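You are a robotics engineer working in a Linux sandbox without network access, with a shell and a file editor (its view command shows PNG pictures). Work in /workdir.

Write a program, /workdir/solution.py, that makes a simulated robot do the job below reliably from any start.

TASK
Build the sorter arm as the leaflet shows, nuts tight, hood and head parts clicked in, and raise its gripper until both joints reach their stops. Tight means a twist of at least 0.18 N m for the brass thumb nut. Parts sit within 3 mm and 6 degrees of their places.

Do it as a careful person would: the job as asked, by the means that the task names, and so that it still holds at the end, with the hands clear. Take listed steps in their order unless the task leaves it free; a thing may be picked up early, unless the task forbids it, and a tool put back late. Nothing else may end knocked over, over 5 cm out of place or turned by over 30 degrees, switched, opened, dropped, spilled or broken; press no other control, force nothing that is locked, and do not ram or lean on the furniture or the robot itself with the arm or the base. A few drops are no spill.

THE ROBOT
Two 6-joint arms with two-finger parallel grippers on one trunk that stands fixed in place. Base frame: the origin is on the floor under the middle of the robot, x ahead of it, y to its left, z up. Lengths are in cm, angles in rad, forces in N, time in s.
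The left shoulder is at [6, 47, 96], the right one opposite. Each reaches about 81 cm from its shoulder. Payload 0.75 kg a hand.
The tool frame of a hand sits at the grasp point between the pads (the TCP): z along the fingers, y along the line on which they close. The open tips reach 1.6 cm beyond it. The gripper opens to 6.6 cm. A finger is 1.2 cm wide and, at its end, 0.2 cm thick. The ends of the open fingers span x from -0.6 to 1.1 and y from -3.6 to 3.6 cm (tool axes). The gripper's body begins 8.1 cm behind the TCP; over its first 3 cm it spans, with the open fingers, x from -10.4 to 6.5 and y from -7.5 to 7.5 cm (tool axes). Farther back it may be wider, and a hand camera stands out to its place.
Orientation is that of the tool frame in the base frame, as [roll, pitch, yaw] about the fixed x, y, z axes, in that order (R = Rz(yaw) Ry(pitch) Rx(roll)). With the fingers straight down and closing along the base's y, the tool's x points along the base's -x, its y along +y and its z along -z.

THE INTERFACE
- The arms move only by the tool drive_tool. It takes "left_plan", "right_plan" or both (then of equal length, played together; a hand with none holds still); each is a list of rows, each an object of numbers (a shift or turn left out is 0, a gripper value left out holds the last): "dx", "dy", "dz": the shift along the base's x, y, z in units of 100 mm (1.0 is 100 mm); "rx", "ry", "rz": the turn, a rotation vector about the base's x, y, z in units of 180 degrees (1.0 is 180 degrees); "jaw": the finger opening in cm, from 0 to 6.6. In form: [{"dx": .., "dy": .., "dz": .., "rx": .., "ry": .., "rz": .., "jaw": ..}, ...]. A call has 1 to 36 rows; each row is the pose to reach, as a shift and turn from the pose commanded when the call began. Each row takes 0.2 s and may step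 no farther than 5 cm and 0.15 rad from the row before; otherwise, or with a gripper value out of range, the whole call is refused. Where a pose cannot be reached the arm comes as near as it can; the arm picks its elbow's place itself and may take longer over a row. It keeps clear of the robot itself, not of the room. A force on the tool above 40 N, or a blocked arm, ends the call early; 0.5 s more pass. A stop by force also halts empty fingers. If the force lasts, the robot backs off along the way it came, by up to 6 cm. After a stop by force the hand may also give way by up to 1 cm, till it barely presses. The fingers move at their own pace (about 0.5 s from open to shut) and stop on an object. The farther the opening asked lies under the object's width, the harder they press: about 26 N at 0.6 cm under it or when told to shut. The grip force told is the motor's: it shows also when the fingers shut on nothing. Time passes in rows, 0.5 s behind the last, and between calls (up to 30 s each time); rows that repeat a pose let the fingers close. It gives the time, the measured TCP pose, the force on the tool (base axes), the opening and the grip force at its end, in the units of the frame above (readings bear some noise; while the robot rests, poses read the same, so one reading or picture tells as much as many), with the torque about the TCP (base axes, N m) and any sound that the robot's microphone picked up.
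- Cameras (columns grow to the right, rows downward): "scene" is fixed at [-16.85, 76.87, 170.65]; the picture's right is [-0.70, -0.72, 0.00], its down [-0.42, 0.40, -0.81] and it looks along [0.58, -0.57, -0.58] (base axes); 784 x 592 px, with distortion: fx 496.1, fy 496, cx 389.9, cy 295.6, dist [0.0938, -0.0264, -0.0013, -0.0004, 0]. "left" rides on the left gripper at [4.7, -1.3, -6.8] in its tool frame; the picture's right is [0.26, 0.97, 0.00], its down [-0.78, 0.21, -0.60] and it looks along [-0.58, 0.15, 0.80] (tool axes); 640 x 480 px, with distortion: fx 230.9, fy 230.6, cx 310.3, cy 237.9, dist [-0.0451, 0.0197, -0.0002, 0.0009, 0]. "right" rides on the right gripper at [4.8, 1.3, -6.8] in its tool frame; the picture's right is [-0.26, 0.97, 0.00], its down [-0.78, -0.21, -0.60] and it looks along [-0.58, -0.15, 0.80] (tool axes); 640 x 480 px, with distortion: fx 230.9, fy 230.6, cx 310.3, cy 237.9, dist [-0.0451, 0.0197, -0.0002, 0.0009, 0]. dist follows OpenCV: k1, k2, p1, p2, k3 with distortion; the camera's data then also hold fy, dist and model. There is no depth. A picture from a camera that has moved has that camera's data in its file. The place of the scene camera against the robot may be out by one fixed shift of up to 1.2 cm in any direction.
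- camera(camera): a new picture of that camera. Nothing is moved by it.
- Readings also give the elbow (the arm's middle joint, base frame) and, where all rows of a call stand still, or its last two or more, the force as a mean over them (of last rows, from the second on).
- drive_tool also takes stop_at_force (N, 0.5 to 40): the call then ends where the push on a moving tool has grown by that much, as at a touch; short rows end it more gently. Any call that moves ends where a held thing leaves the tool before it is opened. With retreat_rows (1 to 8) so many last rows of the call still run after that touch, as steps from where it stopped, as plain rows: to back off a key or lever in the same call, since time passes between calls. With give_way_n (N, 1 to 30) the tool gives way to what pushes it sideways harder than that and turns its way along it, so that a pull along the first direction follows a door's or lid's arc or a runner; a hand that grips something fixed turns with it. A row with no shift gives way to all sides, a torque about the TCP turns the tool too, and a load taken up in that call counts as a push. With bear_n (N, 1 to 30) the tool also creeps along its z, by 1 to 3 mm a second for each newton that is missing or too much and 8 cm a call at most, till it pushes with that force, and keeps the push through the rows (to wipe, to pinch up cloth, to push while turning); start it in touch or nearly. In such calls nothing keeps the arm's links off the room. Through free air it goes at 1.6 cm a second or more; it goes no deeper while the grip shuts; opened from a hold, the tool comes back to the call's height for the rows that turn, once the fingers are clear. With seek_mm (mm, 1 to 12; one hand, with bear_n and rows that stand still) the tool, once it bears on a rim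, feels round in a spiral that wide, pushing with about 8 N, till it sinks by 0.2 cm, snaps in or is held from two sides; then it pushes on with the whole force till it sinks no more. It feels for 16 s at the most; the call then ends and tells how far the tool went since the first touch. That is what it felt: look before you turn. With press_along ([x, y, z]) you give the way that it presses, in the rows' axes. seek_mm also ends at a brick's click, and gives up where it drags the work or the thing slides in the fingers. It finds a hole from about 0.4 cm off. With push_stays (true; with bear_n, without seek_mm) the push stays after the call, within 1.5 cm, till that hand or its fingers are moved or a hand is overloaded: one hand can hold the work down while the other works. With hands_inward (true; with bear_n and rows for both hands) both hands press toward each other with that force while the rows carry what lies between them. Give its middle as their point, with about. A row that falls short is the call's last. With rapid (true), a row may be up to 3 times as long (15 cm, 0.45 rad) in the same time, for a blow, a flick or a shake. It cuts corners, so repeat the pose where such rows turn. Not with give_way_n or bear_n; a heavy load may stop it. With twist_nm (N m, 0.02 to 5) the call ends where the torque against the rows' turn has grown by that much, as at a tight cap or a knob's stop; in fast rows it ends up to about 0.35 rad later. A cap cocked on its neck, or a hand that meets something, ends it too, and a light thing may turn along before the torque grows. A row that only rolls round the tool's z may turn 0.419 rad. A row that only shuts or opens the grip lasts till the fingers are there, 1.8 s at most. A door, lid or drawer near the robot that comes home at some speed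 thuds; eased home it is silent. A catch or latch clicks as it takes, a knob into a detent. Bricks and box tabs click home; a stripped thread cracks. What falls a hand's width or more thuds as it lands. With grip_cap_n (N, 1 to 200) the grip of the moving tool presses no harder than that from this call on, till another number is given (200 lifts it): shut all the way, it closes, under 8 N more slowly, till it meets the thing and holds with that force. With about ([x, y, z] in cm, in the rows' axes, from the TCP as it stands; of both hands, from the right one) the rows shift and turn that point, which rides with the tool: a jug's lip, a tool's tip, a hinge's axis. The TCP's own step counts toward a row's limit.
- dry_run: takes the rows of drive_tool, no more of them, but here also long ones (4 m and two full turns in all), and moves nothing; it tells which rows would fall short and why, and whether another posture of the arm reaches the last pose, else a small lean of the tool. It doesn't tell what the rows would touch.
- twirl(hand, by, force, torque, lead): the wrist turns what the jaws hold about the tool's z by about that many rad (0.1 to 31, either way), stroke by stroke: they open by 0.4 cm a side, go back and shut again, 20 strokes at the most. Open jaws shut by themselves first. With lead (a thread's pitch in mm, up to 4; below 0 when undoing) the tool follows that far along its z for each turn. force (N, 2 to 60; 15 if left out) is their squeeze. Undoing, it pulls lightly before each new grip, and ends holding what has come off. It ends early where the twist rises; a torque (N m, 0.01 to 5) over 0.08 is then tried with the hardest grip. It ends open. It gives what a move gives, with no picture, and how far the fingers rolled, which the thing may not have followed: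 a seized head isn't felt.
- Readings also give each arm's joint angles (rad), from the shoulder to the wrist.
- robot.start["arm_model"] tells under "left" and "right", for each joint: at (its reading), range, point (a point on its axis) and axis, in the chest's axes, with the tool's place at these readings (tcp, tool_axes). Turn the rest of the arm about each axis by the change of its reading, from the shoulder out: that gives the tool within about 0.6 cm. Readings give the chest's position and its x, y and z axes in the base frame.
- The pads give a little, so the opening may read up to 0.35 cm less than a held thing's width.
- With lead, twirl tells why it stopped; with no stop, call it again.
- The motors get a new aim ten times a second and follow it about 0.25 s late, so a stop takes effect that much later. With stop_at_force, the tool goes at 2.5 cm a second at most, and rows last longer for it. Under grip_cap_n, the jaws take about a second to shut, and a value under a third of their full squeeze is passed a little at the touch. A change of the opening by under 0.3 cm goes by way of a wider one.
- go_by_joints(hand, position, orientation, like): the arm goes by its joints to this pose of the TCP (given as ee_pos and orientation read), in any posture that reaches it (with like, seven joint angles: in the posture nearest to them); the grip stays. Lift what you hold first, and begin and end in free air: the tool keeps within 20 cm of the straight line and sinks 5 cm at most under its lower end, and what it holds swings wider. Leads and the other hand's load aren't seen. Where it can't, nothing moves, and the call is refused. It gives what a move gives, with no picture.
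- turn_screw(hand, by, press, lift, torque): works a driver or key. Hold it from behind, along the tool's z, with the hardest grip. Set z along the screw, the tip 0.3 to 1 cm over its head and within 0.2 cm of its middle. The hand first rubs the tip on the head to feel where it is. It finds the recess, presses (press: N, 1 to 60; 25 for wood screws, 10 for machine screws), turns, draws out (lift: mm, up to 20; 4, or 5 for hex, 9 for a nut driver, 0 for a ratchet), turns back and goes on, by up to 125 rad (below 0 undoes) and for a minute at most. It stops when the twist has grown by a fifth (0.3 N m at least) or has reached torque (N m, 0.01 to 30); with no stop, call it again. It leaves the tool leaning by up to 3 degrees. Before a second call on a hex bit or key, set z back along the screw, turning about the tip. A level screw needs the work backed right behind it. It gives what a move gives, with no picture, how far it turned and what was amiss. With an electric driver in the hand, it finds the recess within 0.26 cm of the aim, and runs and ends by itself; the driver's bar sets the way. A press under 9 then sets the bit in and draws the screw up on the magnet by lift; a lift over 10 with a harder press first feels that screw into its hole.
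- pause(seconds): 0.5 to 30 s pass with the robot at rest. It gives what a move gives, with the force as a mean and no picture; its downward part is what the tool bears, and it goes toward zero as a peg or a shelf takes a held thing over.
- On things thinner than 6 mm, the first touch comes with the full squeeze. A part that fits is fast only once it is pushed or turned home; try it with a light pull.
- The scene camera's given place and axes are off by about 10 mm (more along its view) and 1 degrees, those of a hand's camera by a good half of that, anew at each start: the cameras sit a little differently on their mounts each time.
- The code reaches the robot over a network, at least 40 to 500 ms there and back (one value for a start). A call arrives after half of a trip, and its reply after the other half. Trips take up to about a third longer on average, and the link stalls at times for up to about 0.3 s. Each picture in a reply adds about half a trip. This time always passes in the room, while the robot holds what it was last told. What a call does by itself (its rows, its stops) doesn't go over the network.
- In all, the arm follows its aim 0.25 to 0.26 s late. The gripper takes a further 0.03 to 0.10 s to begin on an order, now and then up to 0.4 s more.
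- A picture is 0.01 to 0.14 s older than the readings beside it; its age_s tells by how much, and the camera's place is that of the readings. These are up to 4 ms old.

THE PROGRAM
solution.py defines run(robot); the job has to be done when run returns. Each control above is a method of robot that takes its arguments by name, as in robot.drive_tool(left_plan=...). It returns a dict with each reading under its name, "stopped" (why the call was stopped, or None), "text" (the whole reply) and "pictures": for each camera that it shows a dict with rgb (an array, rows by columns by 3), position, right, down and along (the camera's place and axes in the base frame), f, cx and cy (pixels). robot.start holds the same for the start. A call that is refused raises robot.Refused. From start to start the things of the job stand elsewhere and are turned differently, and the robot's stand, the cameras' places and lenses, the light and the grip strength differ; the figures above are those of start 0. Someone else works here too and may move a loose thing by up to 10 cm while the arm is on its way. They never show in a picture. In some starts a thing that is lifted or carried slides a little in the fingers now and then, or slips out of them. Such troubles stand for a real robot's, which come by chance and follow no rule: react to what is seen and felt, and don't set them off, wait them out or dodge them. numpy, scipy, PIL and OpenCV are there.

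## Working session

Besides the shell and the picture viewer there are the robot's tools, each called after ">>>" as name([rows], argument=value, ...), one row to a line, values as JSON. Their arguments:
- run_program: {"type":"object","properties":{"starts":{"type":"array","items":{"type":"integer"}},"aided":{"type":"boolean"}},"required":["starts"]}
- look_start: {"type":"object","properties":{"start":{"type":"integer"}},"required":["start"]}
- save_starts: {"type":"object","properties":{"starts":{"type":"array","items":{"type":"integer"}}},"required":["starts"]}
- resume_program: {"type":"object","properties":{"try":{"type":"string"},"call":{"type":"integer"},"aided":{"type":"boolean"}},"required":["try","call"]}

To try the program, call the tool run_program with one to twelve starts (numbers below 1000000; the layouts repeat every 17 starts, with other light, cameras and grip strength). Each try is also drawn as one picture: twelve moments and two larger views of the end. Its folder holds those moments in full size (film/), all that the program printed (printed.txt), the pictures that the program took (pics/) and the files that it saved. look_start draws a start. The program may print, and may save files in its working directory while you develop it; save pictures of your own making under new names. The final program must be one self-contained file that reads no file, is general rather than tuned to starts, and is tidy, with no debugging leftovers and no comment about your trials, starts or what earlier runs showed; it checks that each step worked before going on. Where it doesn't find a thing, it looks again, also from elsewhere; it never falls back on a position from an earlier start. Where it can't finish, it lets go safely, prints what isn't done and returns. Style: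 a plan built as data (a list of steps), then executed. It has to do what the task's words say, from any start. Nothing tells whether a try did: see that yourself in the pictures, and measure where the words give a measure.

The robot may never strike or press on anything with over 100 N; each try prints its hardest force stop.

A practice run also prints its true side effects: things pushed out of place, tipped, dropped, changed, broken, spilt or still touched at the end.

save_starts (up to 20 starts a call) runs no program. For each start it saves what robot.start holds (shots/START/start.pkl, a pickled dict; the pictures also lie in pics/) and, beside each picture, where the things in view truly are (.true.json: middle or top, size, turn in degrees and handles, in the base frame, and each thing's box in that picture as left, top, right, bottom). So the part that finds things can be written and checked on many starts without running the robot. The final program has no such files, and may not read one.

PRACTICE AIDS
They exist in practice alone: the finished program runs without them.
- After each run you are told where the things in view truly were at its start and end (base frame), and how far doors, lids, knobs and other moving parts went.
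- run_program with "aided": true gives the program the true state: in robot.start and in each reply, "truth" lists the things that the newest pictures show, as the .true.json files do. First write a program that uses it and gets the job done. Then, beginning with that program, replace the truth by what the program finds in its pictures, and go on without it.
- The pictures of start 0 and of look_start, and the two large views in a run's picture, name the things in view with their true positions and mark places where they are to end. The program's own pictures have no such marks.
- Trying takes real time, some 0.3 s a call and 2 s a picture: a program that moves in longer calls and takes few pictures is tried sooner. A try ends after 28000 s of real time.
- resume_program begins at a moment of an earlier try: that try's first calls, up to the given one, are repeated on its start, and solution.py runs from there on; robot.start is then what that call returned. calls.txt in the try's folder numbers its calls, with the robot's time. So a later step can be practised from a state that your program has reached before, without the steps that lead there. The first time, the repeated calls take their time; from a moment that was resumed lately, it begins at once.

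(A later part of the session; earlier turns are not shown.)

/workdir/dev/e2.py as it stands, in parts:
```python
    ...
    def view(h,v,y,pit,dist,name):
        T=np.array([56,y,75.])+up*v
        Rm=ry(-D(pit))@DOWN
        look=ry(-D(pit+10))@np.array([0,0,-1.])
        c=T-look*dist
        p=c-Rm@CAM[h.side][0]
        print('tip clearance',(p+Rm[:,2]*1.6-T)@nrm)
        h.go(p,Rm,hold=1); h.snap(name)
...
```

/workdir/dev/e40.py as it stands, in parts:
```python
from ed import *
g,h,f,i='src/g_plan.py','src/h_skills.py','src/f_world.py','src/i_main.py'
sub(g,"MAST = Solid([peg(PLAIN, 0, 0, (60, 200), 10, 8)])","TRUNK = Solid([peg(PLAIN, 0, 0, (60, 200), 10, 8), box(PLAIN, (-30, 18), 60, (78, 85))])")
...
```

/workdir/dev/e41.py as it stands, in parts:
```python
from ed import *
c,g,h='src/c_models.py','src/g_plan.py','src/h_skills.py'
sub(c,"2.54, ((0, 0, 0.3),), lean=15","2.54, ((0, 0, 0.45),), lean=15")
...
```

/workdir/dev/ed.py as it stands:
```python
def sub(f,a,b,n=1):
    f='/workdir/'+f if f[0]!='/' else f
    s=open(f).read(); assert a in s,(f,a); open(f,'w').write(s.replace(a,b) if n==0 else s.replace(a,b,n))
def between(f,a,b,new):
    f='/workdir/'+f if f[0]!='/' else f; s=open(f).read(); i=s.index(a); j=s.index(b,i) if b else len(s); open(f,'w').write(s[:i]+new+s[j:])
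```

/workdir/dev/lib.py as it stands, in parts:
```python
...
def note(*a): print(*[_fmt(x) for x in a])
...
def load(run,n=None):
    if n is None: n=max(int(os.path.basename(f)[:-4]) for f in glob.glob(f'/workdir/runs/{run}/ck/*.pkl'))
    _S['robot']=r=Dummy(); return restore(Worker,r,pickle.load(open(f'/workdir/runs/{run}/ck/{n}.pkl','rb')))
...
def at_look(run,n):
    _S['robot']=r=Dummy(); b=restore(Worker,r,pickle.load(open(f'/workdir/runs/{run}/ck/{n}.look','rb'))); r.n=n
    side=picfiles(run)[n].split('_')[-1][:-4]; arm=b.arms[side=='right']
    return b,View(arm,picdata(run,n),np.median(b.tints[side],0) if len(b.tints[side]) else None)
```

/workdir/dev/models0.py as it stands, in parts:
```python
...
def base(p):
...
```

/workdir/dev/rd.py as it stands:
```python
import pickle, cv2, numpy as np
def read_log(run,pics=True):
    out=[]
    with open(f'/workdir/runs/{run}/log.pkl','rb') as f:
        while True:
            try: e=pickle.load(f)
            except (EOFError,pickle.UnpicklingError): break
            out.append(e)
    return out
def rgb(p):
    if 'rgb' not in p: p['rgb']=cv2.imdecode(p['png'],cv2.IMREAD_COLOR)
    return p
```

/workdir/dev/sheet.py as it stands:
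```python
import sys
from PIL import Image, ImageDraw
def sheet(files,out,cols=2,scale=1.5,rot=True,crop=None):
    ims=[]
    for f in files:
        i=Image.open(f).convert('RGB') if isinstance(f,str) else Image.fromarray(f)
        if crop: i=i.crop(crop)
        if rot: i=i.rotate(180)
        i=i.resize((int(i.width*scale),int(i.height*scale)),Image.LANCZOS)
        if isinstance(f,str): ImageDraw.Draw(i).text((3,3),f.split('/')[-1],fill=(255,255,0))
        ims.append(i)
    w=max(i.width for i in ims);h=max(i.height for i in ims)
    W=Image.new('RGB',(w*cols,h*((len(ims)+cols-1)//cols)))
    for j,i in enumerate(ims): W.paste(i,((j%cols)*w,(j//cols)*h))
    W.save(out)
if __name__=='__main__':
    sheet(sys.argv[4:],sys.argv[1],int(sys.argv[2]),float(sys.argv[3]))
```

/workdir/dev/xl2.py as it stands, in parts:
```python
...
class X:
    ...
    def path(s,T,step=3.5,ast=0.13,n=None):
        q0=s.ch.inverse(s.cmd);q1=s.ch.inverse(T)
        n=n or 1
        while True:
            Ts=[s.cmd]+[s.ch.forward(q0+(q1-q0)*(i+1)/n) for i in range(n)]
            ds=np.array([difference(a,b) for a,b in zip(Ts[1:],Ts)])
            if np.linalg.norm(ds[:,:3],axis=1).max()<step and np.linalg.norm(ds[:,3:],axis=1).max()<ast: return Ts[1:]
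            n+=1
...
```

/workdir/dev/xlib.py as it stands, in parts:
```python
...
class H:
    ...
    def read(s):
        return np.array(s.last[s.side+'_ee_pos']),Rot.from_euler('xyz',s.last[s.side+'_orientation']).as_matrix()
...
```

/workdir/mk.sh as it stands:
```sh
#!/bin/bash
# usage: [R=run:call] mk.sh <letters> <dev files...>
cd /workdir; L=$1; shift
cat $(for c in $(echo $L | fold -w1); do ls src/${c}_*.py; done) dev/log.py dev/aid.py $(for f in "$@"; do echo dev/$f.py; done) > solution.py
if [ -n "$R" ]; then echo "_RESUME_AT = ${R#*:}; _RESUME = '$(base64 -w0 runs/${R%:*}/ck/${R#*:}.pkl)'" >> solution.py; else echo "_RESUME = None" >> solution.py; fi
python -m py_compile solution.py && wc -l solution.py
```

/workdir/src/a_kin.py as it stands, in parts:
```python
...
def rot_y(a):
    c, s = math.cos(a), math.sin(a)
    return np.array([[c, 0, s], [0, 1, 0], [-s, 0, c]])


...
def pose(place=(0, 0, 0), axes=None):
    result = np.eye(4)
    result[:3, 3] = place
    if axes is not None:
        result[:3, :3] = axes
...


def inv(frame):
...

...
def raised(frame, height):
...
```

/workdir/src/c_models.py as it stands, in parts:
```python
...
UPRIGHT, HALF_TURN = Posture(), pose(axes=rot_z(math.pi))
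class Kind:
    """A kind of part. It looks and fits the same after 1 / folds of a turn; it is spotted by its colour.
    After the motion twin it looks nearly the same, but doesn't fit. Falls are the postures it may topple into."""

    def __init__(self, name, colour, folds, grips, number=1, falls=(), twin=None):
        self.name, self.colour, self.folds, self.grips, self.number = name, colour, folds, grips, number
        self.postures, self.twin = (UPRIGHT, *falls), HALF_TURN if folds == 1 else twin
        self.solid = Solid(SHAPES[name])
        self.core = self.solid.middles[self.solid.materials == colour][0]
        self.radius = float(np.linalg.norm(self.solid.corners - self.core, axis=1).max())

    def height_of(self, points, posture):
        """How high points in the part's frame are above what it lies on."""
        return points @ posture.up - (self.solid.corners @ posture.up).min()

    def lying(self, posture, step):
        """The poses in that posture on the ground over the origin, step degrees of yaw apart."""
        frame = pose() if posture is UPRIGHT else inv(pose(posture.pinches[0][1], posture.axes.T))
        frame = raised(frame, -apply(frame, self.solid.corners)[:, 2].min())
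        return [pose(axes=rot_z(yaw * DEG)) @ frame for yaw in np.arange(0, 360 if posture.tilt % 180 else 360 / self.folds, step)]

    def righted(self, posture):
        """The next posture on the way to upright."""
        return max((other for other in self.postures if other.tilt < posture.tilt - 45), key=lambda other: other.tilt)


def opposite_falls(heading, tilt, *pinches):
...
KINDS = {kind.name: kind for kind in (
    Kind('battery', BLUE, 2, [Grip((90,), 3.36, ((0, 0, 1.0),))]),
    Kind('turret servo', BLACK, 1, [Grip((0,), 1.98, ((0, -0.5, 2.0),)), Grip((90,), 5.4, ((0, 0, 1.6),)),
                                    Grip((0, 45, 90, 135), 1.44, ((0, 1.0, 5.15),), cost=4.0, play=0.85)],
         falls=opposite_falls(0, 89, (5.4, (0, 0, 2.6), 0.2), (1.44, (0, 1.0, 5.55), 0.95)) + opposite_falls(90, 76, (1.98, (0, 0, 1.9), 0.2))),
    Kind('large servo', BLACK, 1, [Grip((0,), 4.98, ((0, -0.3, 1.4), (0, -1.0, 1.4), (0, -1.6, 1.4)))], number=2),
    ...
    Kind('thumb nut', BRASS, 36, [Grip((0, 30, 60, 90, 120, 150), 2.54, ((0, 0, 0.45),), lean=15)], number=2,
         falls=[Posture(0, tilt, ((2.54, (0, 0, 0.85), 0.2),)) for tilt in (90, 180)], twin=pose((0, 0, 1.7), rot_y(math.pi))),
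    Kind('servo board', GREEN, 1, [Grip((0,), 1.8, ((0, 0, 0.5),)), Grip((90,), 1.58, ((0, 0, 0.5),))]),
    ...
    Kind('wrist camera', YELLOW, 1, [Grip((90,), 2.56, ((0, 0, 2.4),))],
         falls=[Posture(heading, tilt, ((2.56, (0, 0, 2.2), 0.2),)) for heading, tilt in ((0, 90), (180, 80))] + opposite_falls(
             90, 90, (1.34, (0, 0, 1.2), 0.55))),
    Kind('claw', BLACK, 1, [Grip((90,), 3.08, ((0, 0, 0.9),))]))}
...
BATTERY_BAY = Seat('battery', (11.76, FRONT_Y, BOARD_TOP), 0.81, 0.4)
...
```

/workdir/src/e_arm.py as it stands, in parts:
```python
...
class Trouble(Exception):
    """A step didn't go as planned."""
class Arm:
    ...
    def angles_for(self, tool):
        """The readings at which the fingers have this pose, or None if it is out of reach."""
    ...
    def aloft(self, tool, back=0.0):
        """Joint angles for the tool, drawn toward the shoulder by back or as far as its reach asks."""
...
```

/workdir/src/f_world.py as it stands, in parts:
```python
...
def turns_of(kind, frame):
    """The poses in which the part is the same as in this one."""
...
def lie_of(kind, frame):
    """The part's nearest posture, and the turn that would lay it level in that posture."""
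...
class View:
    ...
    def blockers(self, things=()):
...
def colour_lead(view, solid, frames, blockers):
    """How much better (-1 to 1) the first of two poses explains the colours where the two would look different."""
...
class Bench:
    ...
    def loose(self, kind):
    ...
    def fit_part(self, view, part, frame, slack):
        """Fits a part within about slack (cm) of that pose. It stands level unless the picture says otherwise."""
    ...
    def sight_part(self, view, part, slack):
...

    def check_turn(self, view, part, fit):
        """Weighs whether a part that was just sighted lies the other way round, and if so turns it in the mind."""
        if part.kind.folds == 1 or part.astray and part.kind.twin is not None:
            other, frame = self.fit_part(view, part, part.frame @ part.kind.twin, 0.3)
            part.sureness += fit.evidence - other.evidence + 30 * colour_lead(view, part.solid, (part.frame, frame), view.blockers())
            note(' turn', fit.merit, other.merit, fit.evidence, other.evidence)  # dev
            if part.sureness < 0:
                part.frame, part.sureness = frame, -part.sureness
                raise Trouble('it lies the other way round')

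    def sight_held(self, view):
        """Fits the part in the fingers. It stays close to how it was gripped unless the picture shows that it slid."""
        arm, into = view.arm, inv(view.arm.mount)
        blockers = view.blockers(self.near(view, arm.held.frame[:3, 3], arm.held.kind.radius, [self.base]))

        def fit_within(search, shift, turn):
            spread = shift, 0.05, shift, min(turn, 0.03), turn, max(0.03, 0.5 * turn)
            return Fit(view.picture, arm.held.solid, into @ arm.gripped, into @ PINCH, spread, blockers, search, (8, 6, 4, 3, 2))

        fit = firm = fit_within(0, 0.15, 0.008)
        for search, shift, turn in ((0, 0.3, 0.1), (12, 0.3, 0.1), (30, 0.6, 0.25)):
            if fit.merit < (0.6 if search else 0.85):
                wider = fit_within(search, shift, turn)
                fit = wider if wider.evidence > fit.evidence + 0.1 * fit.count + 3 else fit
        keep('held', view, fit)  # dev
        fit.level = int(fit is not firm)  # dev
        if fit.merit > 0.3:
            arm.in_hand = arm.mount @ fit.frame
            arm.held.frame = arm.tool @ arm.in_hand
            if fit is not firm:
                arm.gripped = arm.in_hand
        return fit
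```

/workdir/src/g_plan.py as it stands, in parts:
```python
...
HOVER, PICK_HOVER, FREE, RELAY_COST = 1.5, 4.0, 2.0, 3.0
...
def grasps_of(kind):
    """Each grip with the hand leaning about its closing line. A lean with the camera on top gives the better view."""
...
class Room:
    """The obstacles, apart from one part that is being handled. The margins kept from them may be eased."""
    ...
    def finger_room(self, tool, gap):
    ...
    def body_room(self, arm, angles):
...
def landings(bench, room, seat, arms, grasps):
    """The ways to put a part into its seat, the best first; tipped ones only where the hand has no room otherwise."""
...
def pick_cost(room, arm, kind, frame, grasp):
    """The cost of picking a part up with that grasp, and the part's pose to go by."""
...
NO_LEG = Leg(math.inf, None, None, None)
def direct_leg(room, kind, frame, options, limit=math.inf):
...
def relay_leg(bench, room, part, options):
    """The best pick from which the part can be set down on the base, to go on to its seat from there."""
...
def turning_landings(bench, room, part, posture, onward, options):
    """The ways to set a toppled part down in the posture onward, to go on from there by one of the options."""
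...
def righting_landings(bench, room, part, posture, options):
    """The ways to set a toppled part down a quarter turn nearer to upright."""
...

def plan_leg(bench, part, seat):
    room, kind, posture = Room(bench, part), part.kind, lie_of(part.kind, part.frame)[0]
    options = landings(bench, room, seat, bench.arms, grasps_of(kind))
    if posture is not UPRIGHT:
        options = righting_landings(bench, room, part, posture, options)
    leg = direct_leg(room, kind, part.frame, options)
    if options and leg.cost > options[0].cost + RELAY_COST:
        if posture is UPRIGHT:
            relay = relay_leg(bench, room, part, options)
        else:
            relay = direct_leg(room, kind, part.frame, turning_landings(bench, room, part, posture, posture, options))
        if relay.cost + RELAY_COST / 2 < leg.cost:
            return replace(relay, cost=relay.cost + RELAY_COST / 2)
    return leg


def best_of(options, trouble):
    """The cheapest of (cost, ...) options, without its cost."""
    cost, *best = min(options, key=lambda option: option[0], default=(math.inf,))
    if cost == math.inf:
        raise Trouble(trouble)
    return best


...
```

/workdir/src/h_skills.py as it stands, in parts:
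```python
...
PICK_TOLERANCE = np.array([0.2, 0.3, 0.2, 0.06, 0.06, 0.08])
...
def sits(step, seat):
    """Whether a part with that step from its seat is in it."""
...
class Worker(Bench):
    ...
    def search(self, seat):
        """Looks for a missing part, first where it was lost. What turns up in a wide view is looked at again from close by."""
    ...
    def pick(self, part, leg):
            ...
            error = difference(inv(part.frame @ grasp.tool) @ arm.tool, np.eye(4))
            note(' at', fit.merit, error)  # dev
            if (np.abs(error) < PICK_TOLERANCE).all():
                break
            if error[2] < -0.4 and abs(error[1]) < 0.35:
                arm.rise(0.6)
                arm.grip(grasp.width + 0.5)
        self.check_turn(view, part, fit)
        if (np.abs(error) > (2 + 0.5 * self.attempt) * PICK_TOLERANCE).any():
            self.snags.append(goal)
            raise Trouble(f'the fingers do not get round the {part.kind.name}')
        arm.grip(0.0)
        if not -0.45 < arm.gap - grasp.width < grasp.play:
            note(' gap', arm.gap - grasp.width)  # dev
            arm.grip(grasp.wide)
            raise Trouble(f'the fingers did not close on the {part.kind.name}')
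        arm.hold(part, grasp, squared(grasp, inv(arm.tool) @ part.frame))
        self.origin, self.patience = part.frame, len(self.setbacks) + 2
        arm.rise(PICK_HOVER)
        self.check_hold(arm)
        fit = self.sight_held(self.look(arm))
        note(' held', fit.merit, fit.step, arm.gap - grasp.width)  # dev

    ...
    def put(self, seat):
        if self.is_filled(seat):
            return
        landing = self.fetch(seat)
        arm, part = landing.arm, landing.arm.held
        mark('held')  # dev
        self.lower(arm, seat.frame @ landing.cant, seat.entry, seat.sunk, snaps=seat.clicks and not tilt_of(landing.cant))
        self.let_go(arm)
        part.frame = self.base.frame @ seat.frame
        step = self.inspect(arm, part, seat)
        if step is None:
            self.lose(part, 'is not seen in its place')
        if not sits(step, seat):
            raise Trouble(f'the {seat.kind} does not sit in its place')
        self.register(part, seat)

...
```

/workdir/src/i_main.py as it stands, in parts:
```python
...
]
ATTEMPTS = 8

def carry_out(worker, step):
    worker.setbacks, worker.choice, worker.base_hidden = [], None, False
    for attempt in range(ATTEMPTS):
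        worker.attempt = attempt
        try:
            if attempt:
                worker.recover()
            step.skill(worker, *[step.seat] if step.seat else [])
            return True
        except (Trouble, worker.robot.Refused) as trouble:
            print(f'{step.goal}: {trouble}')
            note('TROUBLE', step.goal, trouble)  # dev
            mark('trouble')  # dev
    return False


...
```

View /workdir/v/a.png

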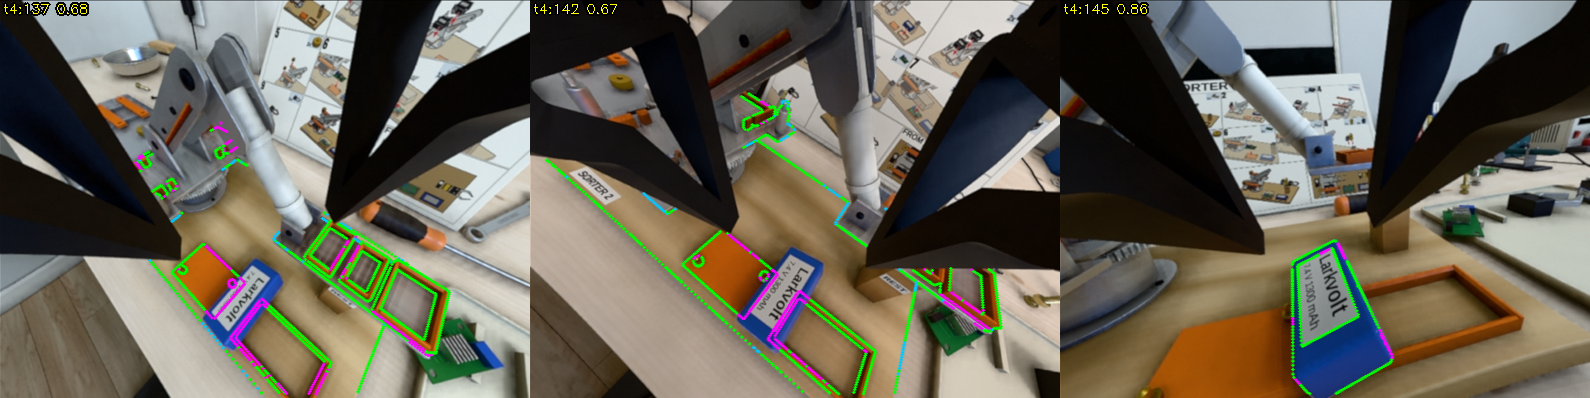

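```bash
cd /workdir/dev; cat > t11.py <<'E'
from lib import *
b=load('032_start4',146); p=b.loose(KINDS['battery'])[0]
print(inv(b.base.frame)@p.frame)
for ease in (0,0.15,0.3,0.5,0.8):
    room=Room(b,p,ease); t=time.time(); out=[]
    for arm in b.arms:
        for g in grasps_of(p.kind):
            c,_=pick_cost(room,arm,p.kind,p.frame,g)
            if c<math.inf: out.append((round(c+g.cost,1),arm.side,g.lean))
    print(ease,sorted(out)[:6],time.time()-t)
room=Room(b,p)
for arm in b.arms:
  for g in grasps_of(p.kind):
    if g.lean%15==0:
      for turn in turns_of(p.kind,p.frame):
        tool=turn@g.tool; a=arm.angles_for(tool)
        if a is not None: print(arm.side,g.lean,'body %.1f %.1f finger %.2f %.2f'%(room.body_room(arm,a),room.body_room(arm,arm.aloft(raised(tool,4))),room.finger_room(tool,g.wide),room.finger_room(tool,g.loose)))
E
python t11.py
```

```text
[[ 0.01  0.94 -0.33  7.43]
 [-1.    0.02  0.01 -4.73]
 [ 0.01  0.33  0.94  2.13]
 [ 0.    0.    0.    1.  ]]
0 [] 0.1395723819732666
0.15 [] 0.119842529296875
0.3 [(np.float64(3.9), 'left', 25), (np.float64(3.9), 'left', 25), (np.float64(4.3), 'right', 25), (np.float64(4.3), 'right', 25), (np.float64(4.5), 'left', -35), (np.float64(4.5), 'left', -35)] 0.25238490104675293
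0.5 [(np.float64(2.9), 'left', 25), (np.float64(2.9), 'left', 25), (np.float64(3.3), 'right', 25), (np.float64(3.3), 'right', 25), (np.float64(3.5), 'left', 20), (np.float64(3.5), 'left', 20)] 0.30463337898254395
0.8 [(np.float64(2.6), 'left', 25), (np.float64(2.6), 'left', 25), (np.float64(2.9), 'left', 20), (np.float64(2.9), 'left', 20), (np.float64(3.0), 'right', 25), (np.float64(3.0), 'right', 25)] 0.3005225658416748
left 0 body -1.5 -1.8 finger -0.14 -0.09
left 0 body -1.6 -1.2 finger -0.14 -0.09
left 0 body -1.6 -1.2 finger -0.14 -0.09
left 0 body -1.5 -1.8 finger -0.14 -0.09
left 15 body 0.0 -0.1 finger -0.09 -0.09
left 15 body -2.4 -1.6 finger -0.09 -0.11
left 15 body -2.4 -1.6 finger -0.09 -0.11
left 15 body 0.0 -0.1 finger -0.09 -0.09
left -15 body -2.3 -1.7 finger -0.24 -0.39
left -15 body -2.1 -0.7 finger -0.09 -0.11
left -15 body -2.1 -0.7 finger -0.09 -0.11
left -15 body -2.3 -1.7 finger -0.24 -0.39
left 30 body 0.5 1.8 finger -0.09 -0.09
left 30 body -2.5 -1.7 finger -0.83 -0.98
left 30 body -2.5 -1.7 finger -0.83 -0.98
left 30 body 0.5 1.8 finger -0.09 -0.09
left -30 body -2.4 -1.6 finger -0.85 -0.92
left -30 body 0.2 1.4 finger -0.09 -0.09
left -30 body 0.2 1.4 finger -0.09 -0.09
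left -30 body -2.4 -1.6 finger -0.85 -0.92
left 45 body -1.1 -0.7 finger -0.15 -0.09
left 45 body -1.1 -0.7 finger -0.15 -0.09
left -45 body 2.5 2.5 finger -0.09 -0.07
left -45 body 2.5 2.5 finger -0.09 -0.07
right 15 body 0.0 -0.1 finger -0.09 -0.09
right 15 body 0.0 -0.1 finger -0.09 -0.09
right -15 body -2.1 -0.7 finger -0.09 -0.11
right -15 body -2.1 -0.7 finger -0.09 -0.11
right 30 body 0.5 1.8 finger -0.09 -0.09
right 30 body 0.5 1.8 finger -0.09 -0.09
right -30 body 0.2 1.4 finger -0.09 -0.09
right -30 body 0.2 1.4 finger -0.09 -0.09
right 45 body -1.1 -0.7 finger -0.15 -0.09
right 45 body -1.1 -0.7 finger -0.15 -0.09
right -45 body 2.5 2.5 finger -0.09 -0.07
right -45 body 2.5 2.5 finger -0.09 -0.07
```

```bash
cd /workdir && cat > /tmp/e1.py <<'E'
import sys; sys.path.insert(0,'/workdir/dev')
from ed import *
c,f,g,h,i=('src/c_models.py','src/f_world.py','src/g_plan.py','src/h_skills.py','src/i_main.py')
sub(c,'''    After the motion twin it looks nearly the same, but doesn't fit. Falls are the postures it may topple into."""

    def __init__(self, name, colour, folds, grips, number=1, falls=(), twin=None):
        self.name, self.colour, self.folds, self.grips, self.number = name, colour, folds, grips, number
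        self.postures, self.twin = (UPRIGHT, *falls), HALF_TURN if folds == 1 else twin
''','''    Falls are the postures it may topple into. Turned on its head about the height waist, it looks nearly the same."""

    def __init__(self, name, colour, folds, grips, number=1, falls=(), waist=None):
        self.name, self.colour, self.folds, self.grips, self.number = name, colour, folds, grips, number
        self.postures, self.twins = (UPRIGHT, *falls), [HALF_TURN] * (folds == 1)
        self.flips = [pose((0, 0, 2 * waist), rot_y(math.pi)) @ turn for turn in (pose(), *self.twins)] if waist else []
''')
sub(c,"twin=pose((0, 0, 1.7), rot_y(math.pi))),","waist=0.85),")
sub(c,'''for heading, tilt in ((0, 90), (180, 80))] + opposite_falls(
             90, 90, (1.34, (0, 0, 1.2), 0.55))),''','''for heading, tilt in ((0, 90), (180, 80), (0, 180))] + opposite_falls(
             90, 90, (1.34, (0, 0, 1.2), 0.55)), waist=2.22),''')
between(f,"    def check_turn(self","    def sight_held",'''    def check_turn(self, view, part, fit):
        """Weighs whether a part that was just sighted lies the other way round, and if so turns it in the mind."""
        leads = []
        for twin in part.kind.twins + part.kind.flips * part.astray:
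            other, frame = self.fit_part(view, part, part.frame @ twin, 0.3)
            colours = colour_lead(view, part.solid, (part.frame, frame), view.blockers())
            leads.append((fit.evidence - other.evidence + 30 * colours + 4 * part.astray, frame))
            note(' turn', fit.merit, other.merit, fit.evidence, other.evidence, colours)  # dev
        lead, frame = min(leads, key=lambda each: each[0], default=(0.0, None))
        part.sureness += lead
        if part.sureness < 0:
            part.frame, part.sureness = frame, -part.sureness
            raise Trouble('it lies the other way round')

''')
sub(h,'''        self.origin, self.patience = part.frame, len(self.setbacks) + 2
''','''        self.origin, self.patience = part.frame, len(self.setbacks) + 2
        part.sureness = min(part.sureness, 10 if part.astray else 40)
''')
sub(h,"(2 + 0.5 * self.attempt) * PICK_TOLERANCE","min(2 + 0.5 * self.attempt, 5) * PICK_TOLERANCE")
sub(h,'''        if not sits(step, seat):
            raise Trouble''','''        if not sits(step, seat):
            part.astray = True
            raise Trouble''')
sub(i,"ATTEMPTS = 8","ATTEMPTS = 12")
between(g,"def plan_leg(","def best_of",'''def plan_leg(bench, part, seat):
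    """The next pick that brings the part nearer to its seat; with eased margins only if there is none without."""
    kind, posture = part.kind, lie_of(part.kind, part.frame)[0]
    options = landings(bench, Room(bench, part), seat, bench.arms, grasps_of(kind))
    if posture is not UPRIGHT:
        options = righting_landings(bench, Room(bench, part), part, posture, options)
    leg = NO_LEG
    for ease in (0, 0.3, 0.6) if options else ():
        room = Room(bench, part, ease)
        leg = direct_leg(room, kind, part.frame, options)
        if leg.cost > options[0].cost + RELAY_COST:
            if posture is UPRIGHT:
                relay = relay_leg(bench, room, part, options)
            else:
                relay = direct_leg(room, kind, part.frame, turning_landings(bench, room, part, posture, posture, options))
            leg = min(leg, replace(relay, cost=relay.cost + RELAY_COST / 2), key=lambda each: each.cost)
        if leg.cost < math.inf:
            return replace(leg, cost=leg.cost + 10 * ease)
    return leg


''')
E
python /tmp/e1.py && cat dev/ed.py && sed -n '/def plan_leg/,/^def best_of/p' src/g_plan.py && sed -n '/def check_turn/,/def sight_held/p' src/f_world.py && cd dev && cat > t11.py <<'E'
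from lib import *
b=load('032_start4',146); p=b.loose(KINDS['battery'])[0]
l=plan_leg(b,p,BATTERY_BAY); print(l.cost,l.arm.side,l.grasp.lean,l.rest)
for run,ns in (('032_start23',(308,310,330,333,418,476)),('032_start1',(311,328,338,346,360,362))):
  for n in ns:
    b,v=at_look(run,n); p=[p for p in b.parts if p.kind.name=='wrist camera'][0]; p.astray=True; p.sureness=0
    fit=b.sight_part(v,p,0.4); print(run,n,lie_of(p.kind,p.frame)[0].heading,lie_of(p.kind,p.frame)[0].tilt)
    try: b.check_turn(v,p,fit)
    except Trouble: print('   ->',lie_of(p.kind,p.frame)[0].heading,lie_of(p.kind,p.frame)[0].tilt, p.sureness)
E
python t11.py
```

```text
def sub(f,a,b,n=1):
    f='/workdir/'+f if f[0]!='/' else f
    s=open(f).read(); assert a in s,(f,a); open(f,'w').write(s.replace(a,b) if n==0 else s.replace(a,b,n))
def between(f,a,b,new):
    f='/workdir/'+f if f[0]!='/' else f; s=open(f).read(); i=s.index(a); j=s.index(b,i) if b else len(s); open(f,'w').write(s[:i]+new+s[j:])
def plan_leg(bench, part, seat):
    """The next pick that brings the part nearer to its seat; with eased margins only if there is none without."""
    kind, posture = part.kind, lie_of(part.kind, part.frame)[0]
    options = landings(bench, Room(bench, part), seat, bench.arms, grasps_of(kind))
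    if posture is not UPRIGHT:
        options = righting_landings(bench, Room(bench, part), part, posture, options)
    leg = NO_LEG
    for ease in (0, 0.3, 0.6) if options else ():
        room = Room(bench, part, ease)
        leg = direct_leg(room, kind, part.frame, options)
        if leg.cost > options[0].cost + RELAY_COST:
            if posture is UPRIGHT:
                relay = relay_leg(bench, room, part, options)
            else:
                relay = direct_leg(room, kind, part.frame, turning_landings(bench, room, part, posture, posture, options))
            leg = min(leg, replace(relay, cost=relay.cost + RELAY_COST / 2), key=lambda each: each.cost)
        if leg.cost < math.inf:
            return replace(leg, cost=leg.cost + 10 * ease)
    return leg


def best_of(options, trouble):
    def check_turn(self, view, part, fit):
        """Weighs whether a part that was just sighted lies the other way round, and if so turns it in the mind."""
        leads = []
        for twin in part.kind.twins + part.kind.flips * part.astray:
            other, frame = self.fit_part(view, part, part.frame @ twin, 0.3)
            colours = colour_lead(view, part.solid, (part.frame, frame), view.blockers())
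            leads.append((fit.evidence - other.evidence + 30 * colours + 4 * part.astray, frame))
            note(' turn', fit.merit, other.merit, fit.evidence, other.evidence, colours)  # dev
        lead, frame = min(leads, key=lambda each: each[0], default=(0.0, None))
        part.sureness += lead
        if part.sureness < 0:
            part.frame, part.sureness = frame, -part.sureness
            raise Trouble('it lies the other way round')

    def sight_held(self, view):
9.66807726696431 right 25 None
032_start23 308 180 80
 turn 0.93 0.77 54.90 49.36 0.48
 turn 0.93 0.99 54.90 78.41 -0.64
 turn 0.93 0.97 54.90 59.30 -0.06
   -> 0 90 38.723540500293886
032_start23 310 180 80
 turn 0.87 0.75 58.22 54.18 0.45
 turn 0.87 0.90 58.22 80.97 -0.62
 turn 0.87 0.95 58.22 65.93 -0.10
   -> 0 90 37.436018590865785
032_start23 330 0.0 0.0
 turn 0.78 0.64 25.46 19.29 0.33
 turn 0.78 0.90 25.46 37.56 -0.35
 turn 0.78 0.93 25.46 30.53 -0.16
   -> 0 180 18.45255095901183
032_start23 333 0.0 0.0
 turn 0.73 0.62 26.86 21.76 0.43
 turn 0.73 0.91 26.86 45.85 -0.38
 turn 0.73 0.85 26.86 31.54 -0.16
   -> 0 180 26.50267605681254
032_start23 418 0.0 0.0
 turn 0.67 0.86 31.45 41.60 -0.64
 turn 0.67 0.90 31.45 42.59 -0.70
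 turn 0.67 0.76 31.45 32.59 -0.32
   -> 0 180 28.268362022819964
032_start23 476 0.0 0.0
 turn 0.84 0.68 38.17 25.61 0.62
 turn 0.84 0.78 38.17 29.70 0.13
 turn 0.84 0.96 38.17 40.78 0.36
032_start1 311 180 80
 turn 0.72 0.55 29.27 14.19 0.40
 turn 0.72 0.57 29.27 19.74 0.51
 turn 0.72 0.92 29.27 47.99 -0.11
   -> 180 80 17.884305917512414Traceback (most recent call last):
  File "/workdir/dev/t11.py", line 6, in <module>
    b,v=at_look(run,n); p=[p for p in b.parts if p.kind.name=='wrist camera'][0]; p.astray=True; p.sureness=0
        ~~~~~~~^^^^^^^
  File "/workdir/dev/lib.py", line 134, in at_look
    _S['robot']=r=Dummy(); b=restore(Worker,r,pickle.load(open(f'/workdir/runs/{run}/ck/{n}.look','rb'))); r.n=n
                                                          ~~~~^^^^^^^^^^^^^^^^^^^^^^^^^^^^^^^^^^^^^^^^^
FileNotFoundError: [Errno 2] No such file or directory: '/workdir/runs/032_start1/ck/328.look'
```

```bash
cd /workdir && python - <<'E'
import glob,re
for p in sorted(glob.glob('runs/031_start*/notes.txt')):
    L=open(p).read().split('\n'); out=[]; cur=[]
    for l in L:
        m=re.search(r' tight \S+ lag (\S+) tw (\S+)',l)
        if m: cur.append(float(m[2]))
        elif cur and not '!' in l:
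            out.append(f'{len(cur)}:{max(cur):.2f}/'+','.join(f'{c:.2f}' for c in cur[-3:])); cur=[]
        if 'spin' in l: out.append('|| '+l.split(' ',1)[1])
    print(p.split('/')[1],' '.join(out))
    print('    ',[l.split('TROUBLE ')[1] for l in L if 'TROUBLE' in l])
E
```

```text
031_start205 || spin left 7.00 1.29 10:0.28/0.27,0.26,0.28 || spin left 0.00 2.20 15:0.28/0.28,0.26,0.27
     ['thumb nut 1 on its stud the thumb nut lies tilted']
031_start206 || spin left 1.00 2.20 9:0.06/0.05,0.04,0.03 12:0.27/0.27,0.21,0.10 10:0.30/0.23,0.26,0.30 || spin left 0.00 2.20 12:0.29/0.25,0.29,0.28
     ['large servo 2 in its cradle the large servo slipped out of the fingers', 'hood in its place the hood is not where it was']
031_start207 || spin left 0.00 2.20 13:0.29/0.25,0.28,0.29 || spin left 0.00 2.20 19:0.27/0.20,0.27,0.07 7:0.27/0.17,0.16,0.02 4:0.28/0.28,0.25,0.25
     ['battery in its bay the battery is not where it was', 'servo board on its pins the servo board lies tilted']
031_start209 || spin left 11.00 0.82 12:0.20/0.11,0.16,0.15 13:0.26/0.20,0.22,0.07 14:0.24/0.23,0.19,0.07 15:0.23/0.23,0.22,0.02 14:0.25/0.24,0.18,0.05 13:0.27/0.22,0.20,0.27 || spin left 0.00 2.20 15:0.17/0.16,0.15,-0.01 5:0.15/0.09,0.06,-0.01 18:0.21/0.16,0.16,0.01 8:0.16/0.11,0.14,0.10 7:0.18/0.14,0.12,-0.03 10:0.17/0.09,0.12,0.17 9:0.19/0.10,0.10,0.04 5:0.19/0.18,0.18,0.01 6:0.24/0.07,0.24,0.09 8:0.21/0.08,0.07,0.02 6:0.22/0.18,0.17,-0.01 7:0.26/0.16,0.20,0.05 8:0.26/0.19,0.18,0.03 9:0.24/0.19,0.18,0.02 6:0.27/0.22,0.27,0.25
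     []
031_start212 || spin left 0.00 2.20 5:0.22/0.22,0.22,0.03 7:0.34/0.18,0.32,0.34 || spin left 0.00 2.20 18:0.29/0.29,0.25,0.29
     []
031_start215 || spin left 12.00 0.75 12:0.34/0.25,0.27,0.34 || spin left 0.00 2.20 8:0.31/0.27,0.30,0.31
     []
031_start216 || spin left 0.00 2.20 20:0.22/0.17,0.22,-0.00 8:0.25/0.19,0.22,0.02 5:0.23/0.21,0.19,-0.01 4:0.27/0.22,0.27,0.24 || spin left 0.00 2.20 14:0.22/0.10,0.20,0.05 15:0.27/0.18,0.19,0.04 14:0.22/0.18,0.21,-0.02 13:0.19/0.15,0.14,-0.04 17:0.27/0.23,0.22,0.04 6:0.19/0.15,0.10,0.03 9:0.23/0.16,0.15,0.21 4:0.23/0.23,0.16,0.07 4:0.26/0.26,0.16,0.09 7:0.24/0.09,0.07,0.12 3:0.24/0.22,0.24,0.23
     []
031_start217 || spin left 0.00 2.20 20:0.25/0.23,0.25,0.20 6:0.28/0.19,0.16,0.05 4:0.27/0.23,0.26,0.27 || spin left 0.00 2.20 11:0.26/0.20,0.13,0.11 11:0.26/0.22,0.18,0.09 9:0.26/0.26,0.23,0.25
     ['battery in its bay the battery slipped out of the fingers']
031_start218 || spin left 0.00 2.20 4:0.19/0.19,0.19,0.00 7:0.27/0.21,0.22,0.04 8:0.27/0.24,0.18,0.12 4:0.29/0.25,0.22,0.29 || spin left 0.00 2.20 17:0.24/0.20,0.20,0.05 9:0.20/0.12,0.13,0.17 7:0.21/0.13,0.12,-0.02 4:0.22/0.22,0.20,0.07 9:0.26/0.11,0.14,0.15 3:0.28/0.24,0.28,0.22
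     ['hood in its place the hood slipped out of the fingers']
031_start219 || spin right 0.00 2.20 14:0.24/0.18,0.12,0.01 12:0.29/0.22,0.16,0.12 8:0.29/0.22,0.25,0.29
     ['battery in its bay the base is not where it was', 'large servo 2 in its cradle the large servo is not where it was', 'thumb nut 1 on its stud the thumb nut lies tilted', 'thumb nut 2 on its stud the thumb nut slipped out of the fingers', 'thumb nut 2 on its stud the fingers do not get round the thumb nut', 'thumb nut 2 on its stud the fingers do not get round the thumb nut', 'thumb nut 2 on its stud the fingers do not get round the thumb nut', 'thumb nut 2 on its stud the fingers do not get round the thumb nut', 'thumb nut 2 on its stud the fingers do not get round the thumb nut', 'thumb nut 2 on its stud the fingers do not get round the thumb nut', 'thumb nut 2 on its stud the fingers did not close on the thumb nut']
```

```bash
cd /workdir && python - <<'E'
import sys; sys.path.insert(0,'/workdir/dev')
from ed import *
sub('src/i_main.py',"except (Trouble, worker.robot.Refused) as trouble:","except (Trouble, worker.robot.Refused, np.linalg.LinAlgError) as trouble:")
E
./mk.sh abcdefghi full; df -h /workdir | tail -1; du -sh runs
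```

```text
2573 solution.py
/dev/vda        252G  3.2G   78G   4% /
1.7G	runs
```

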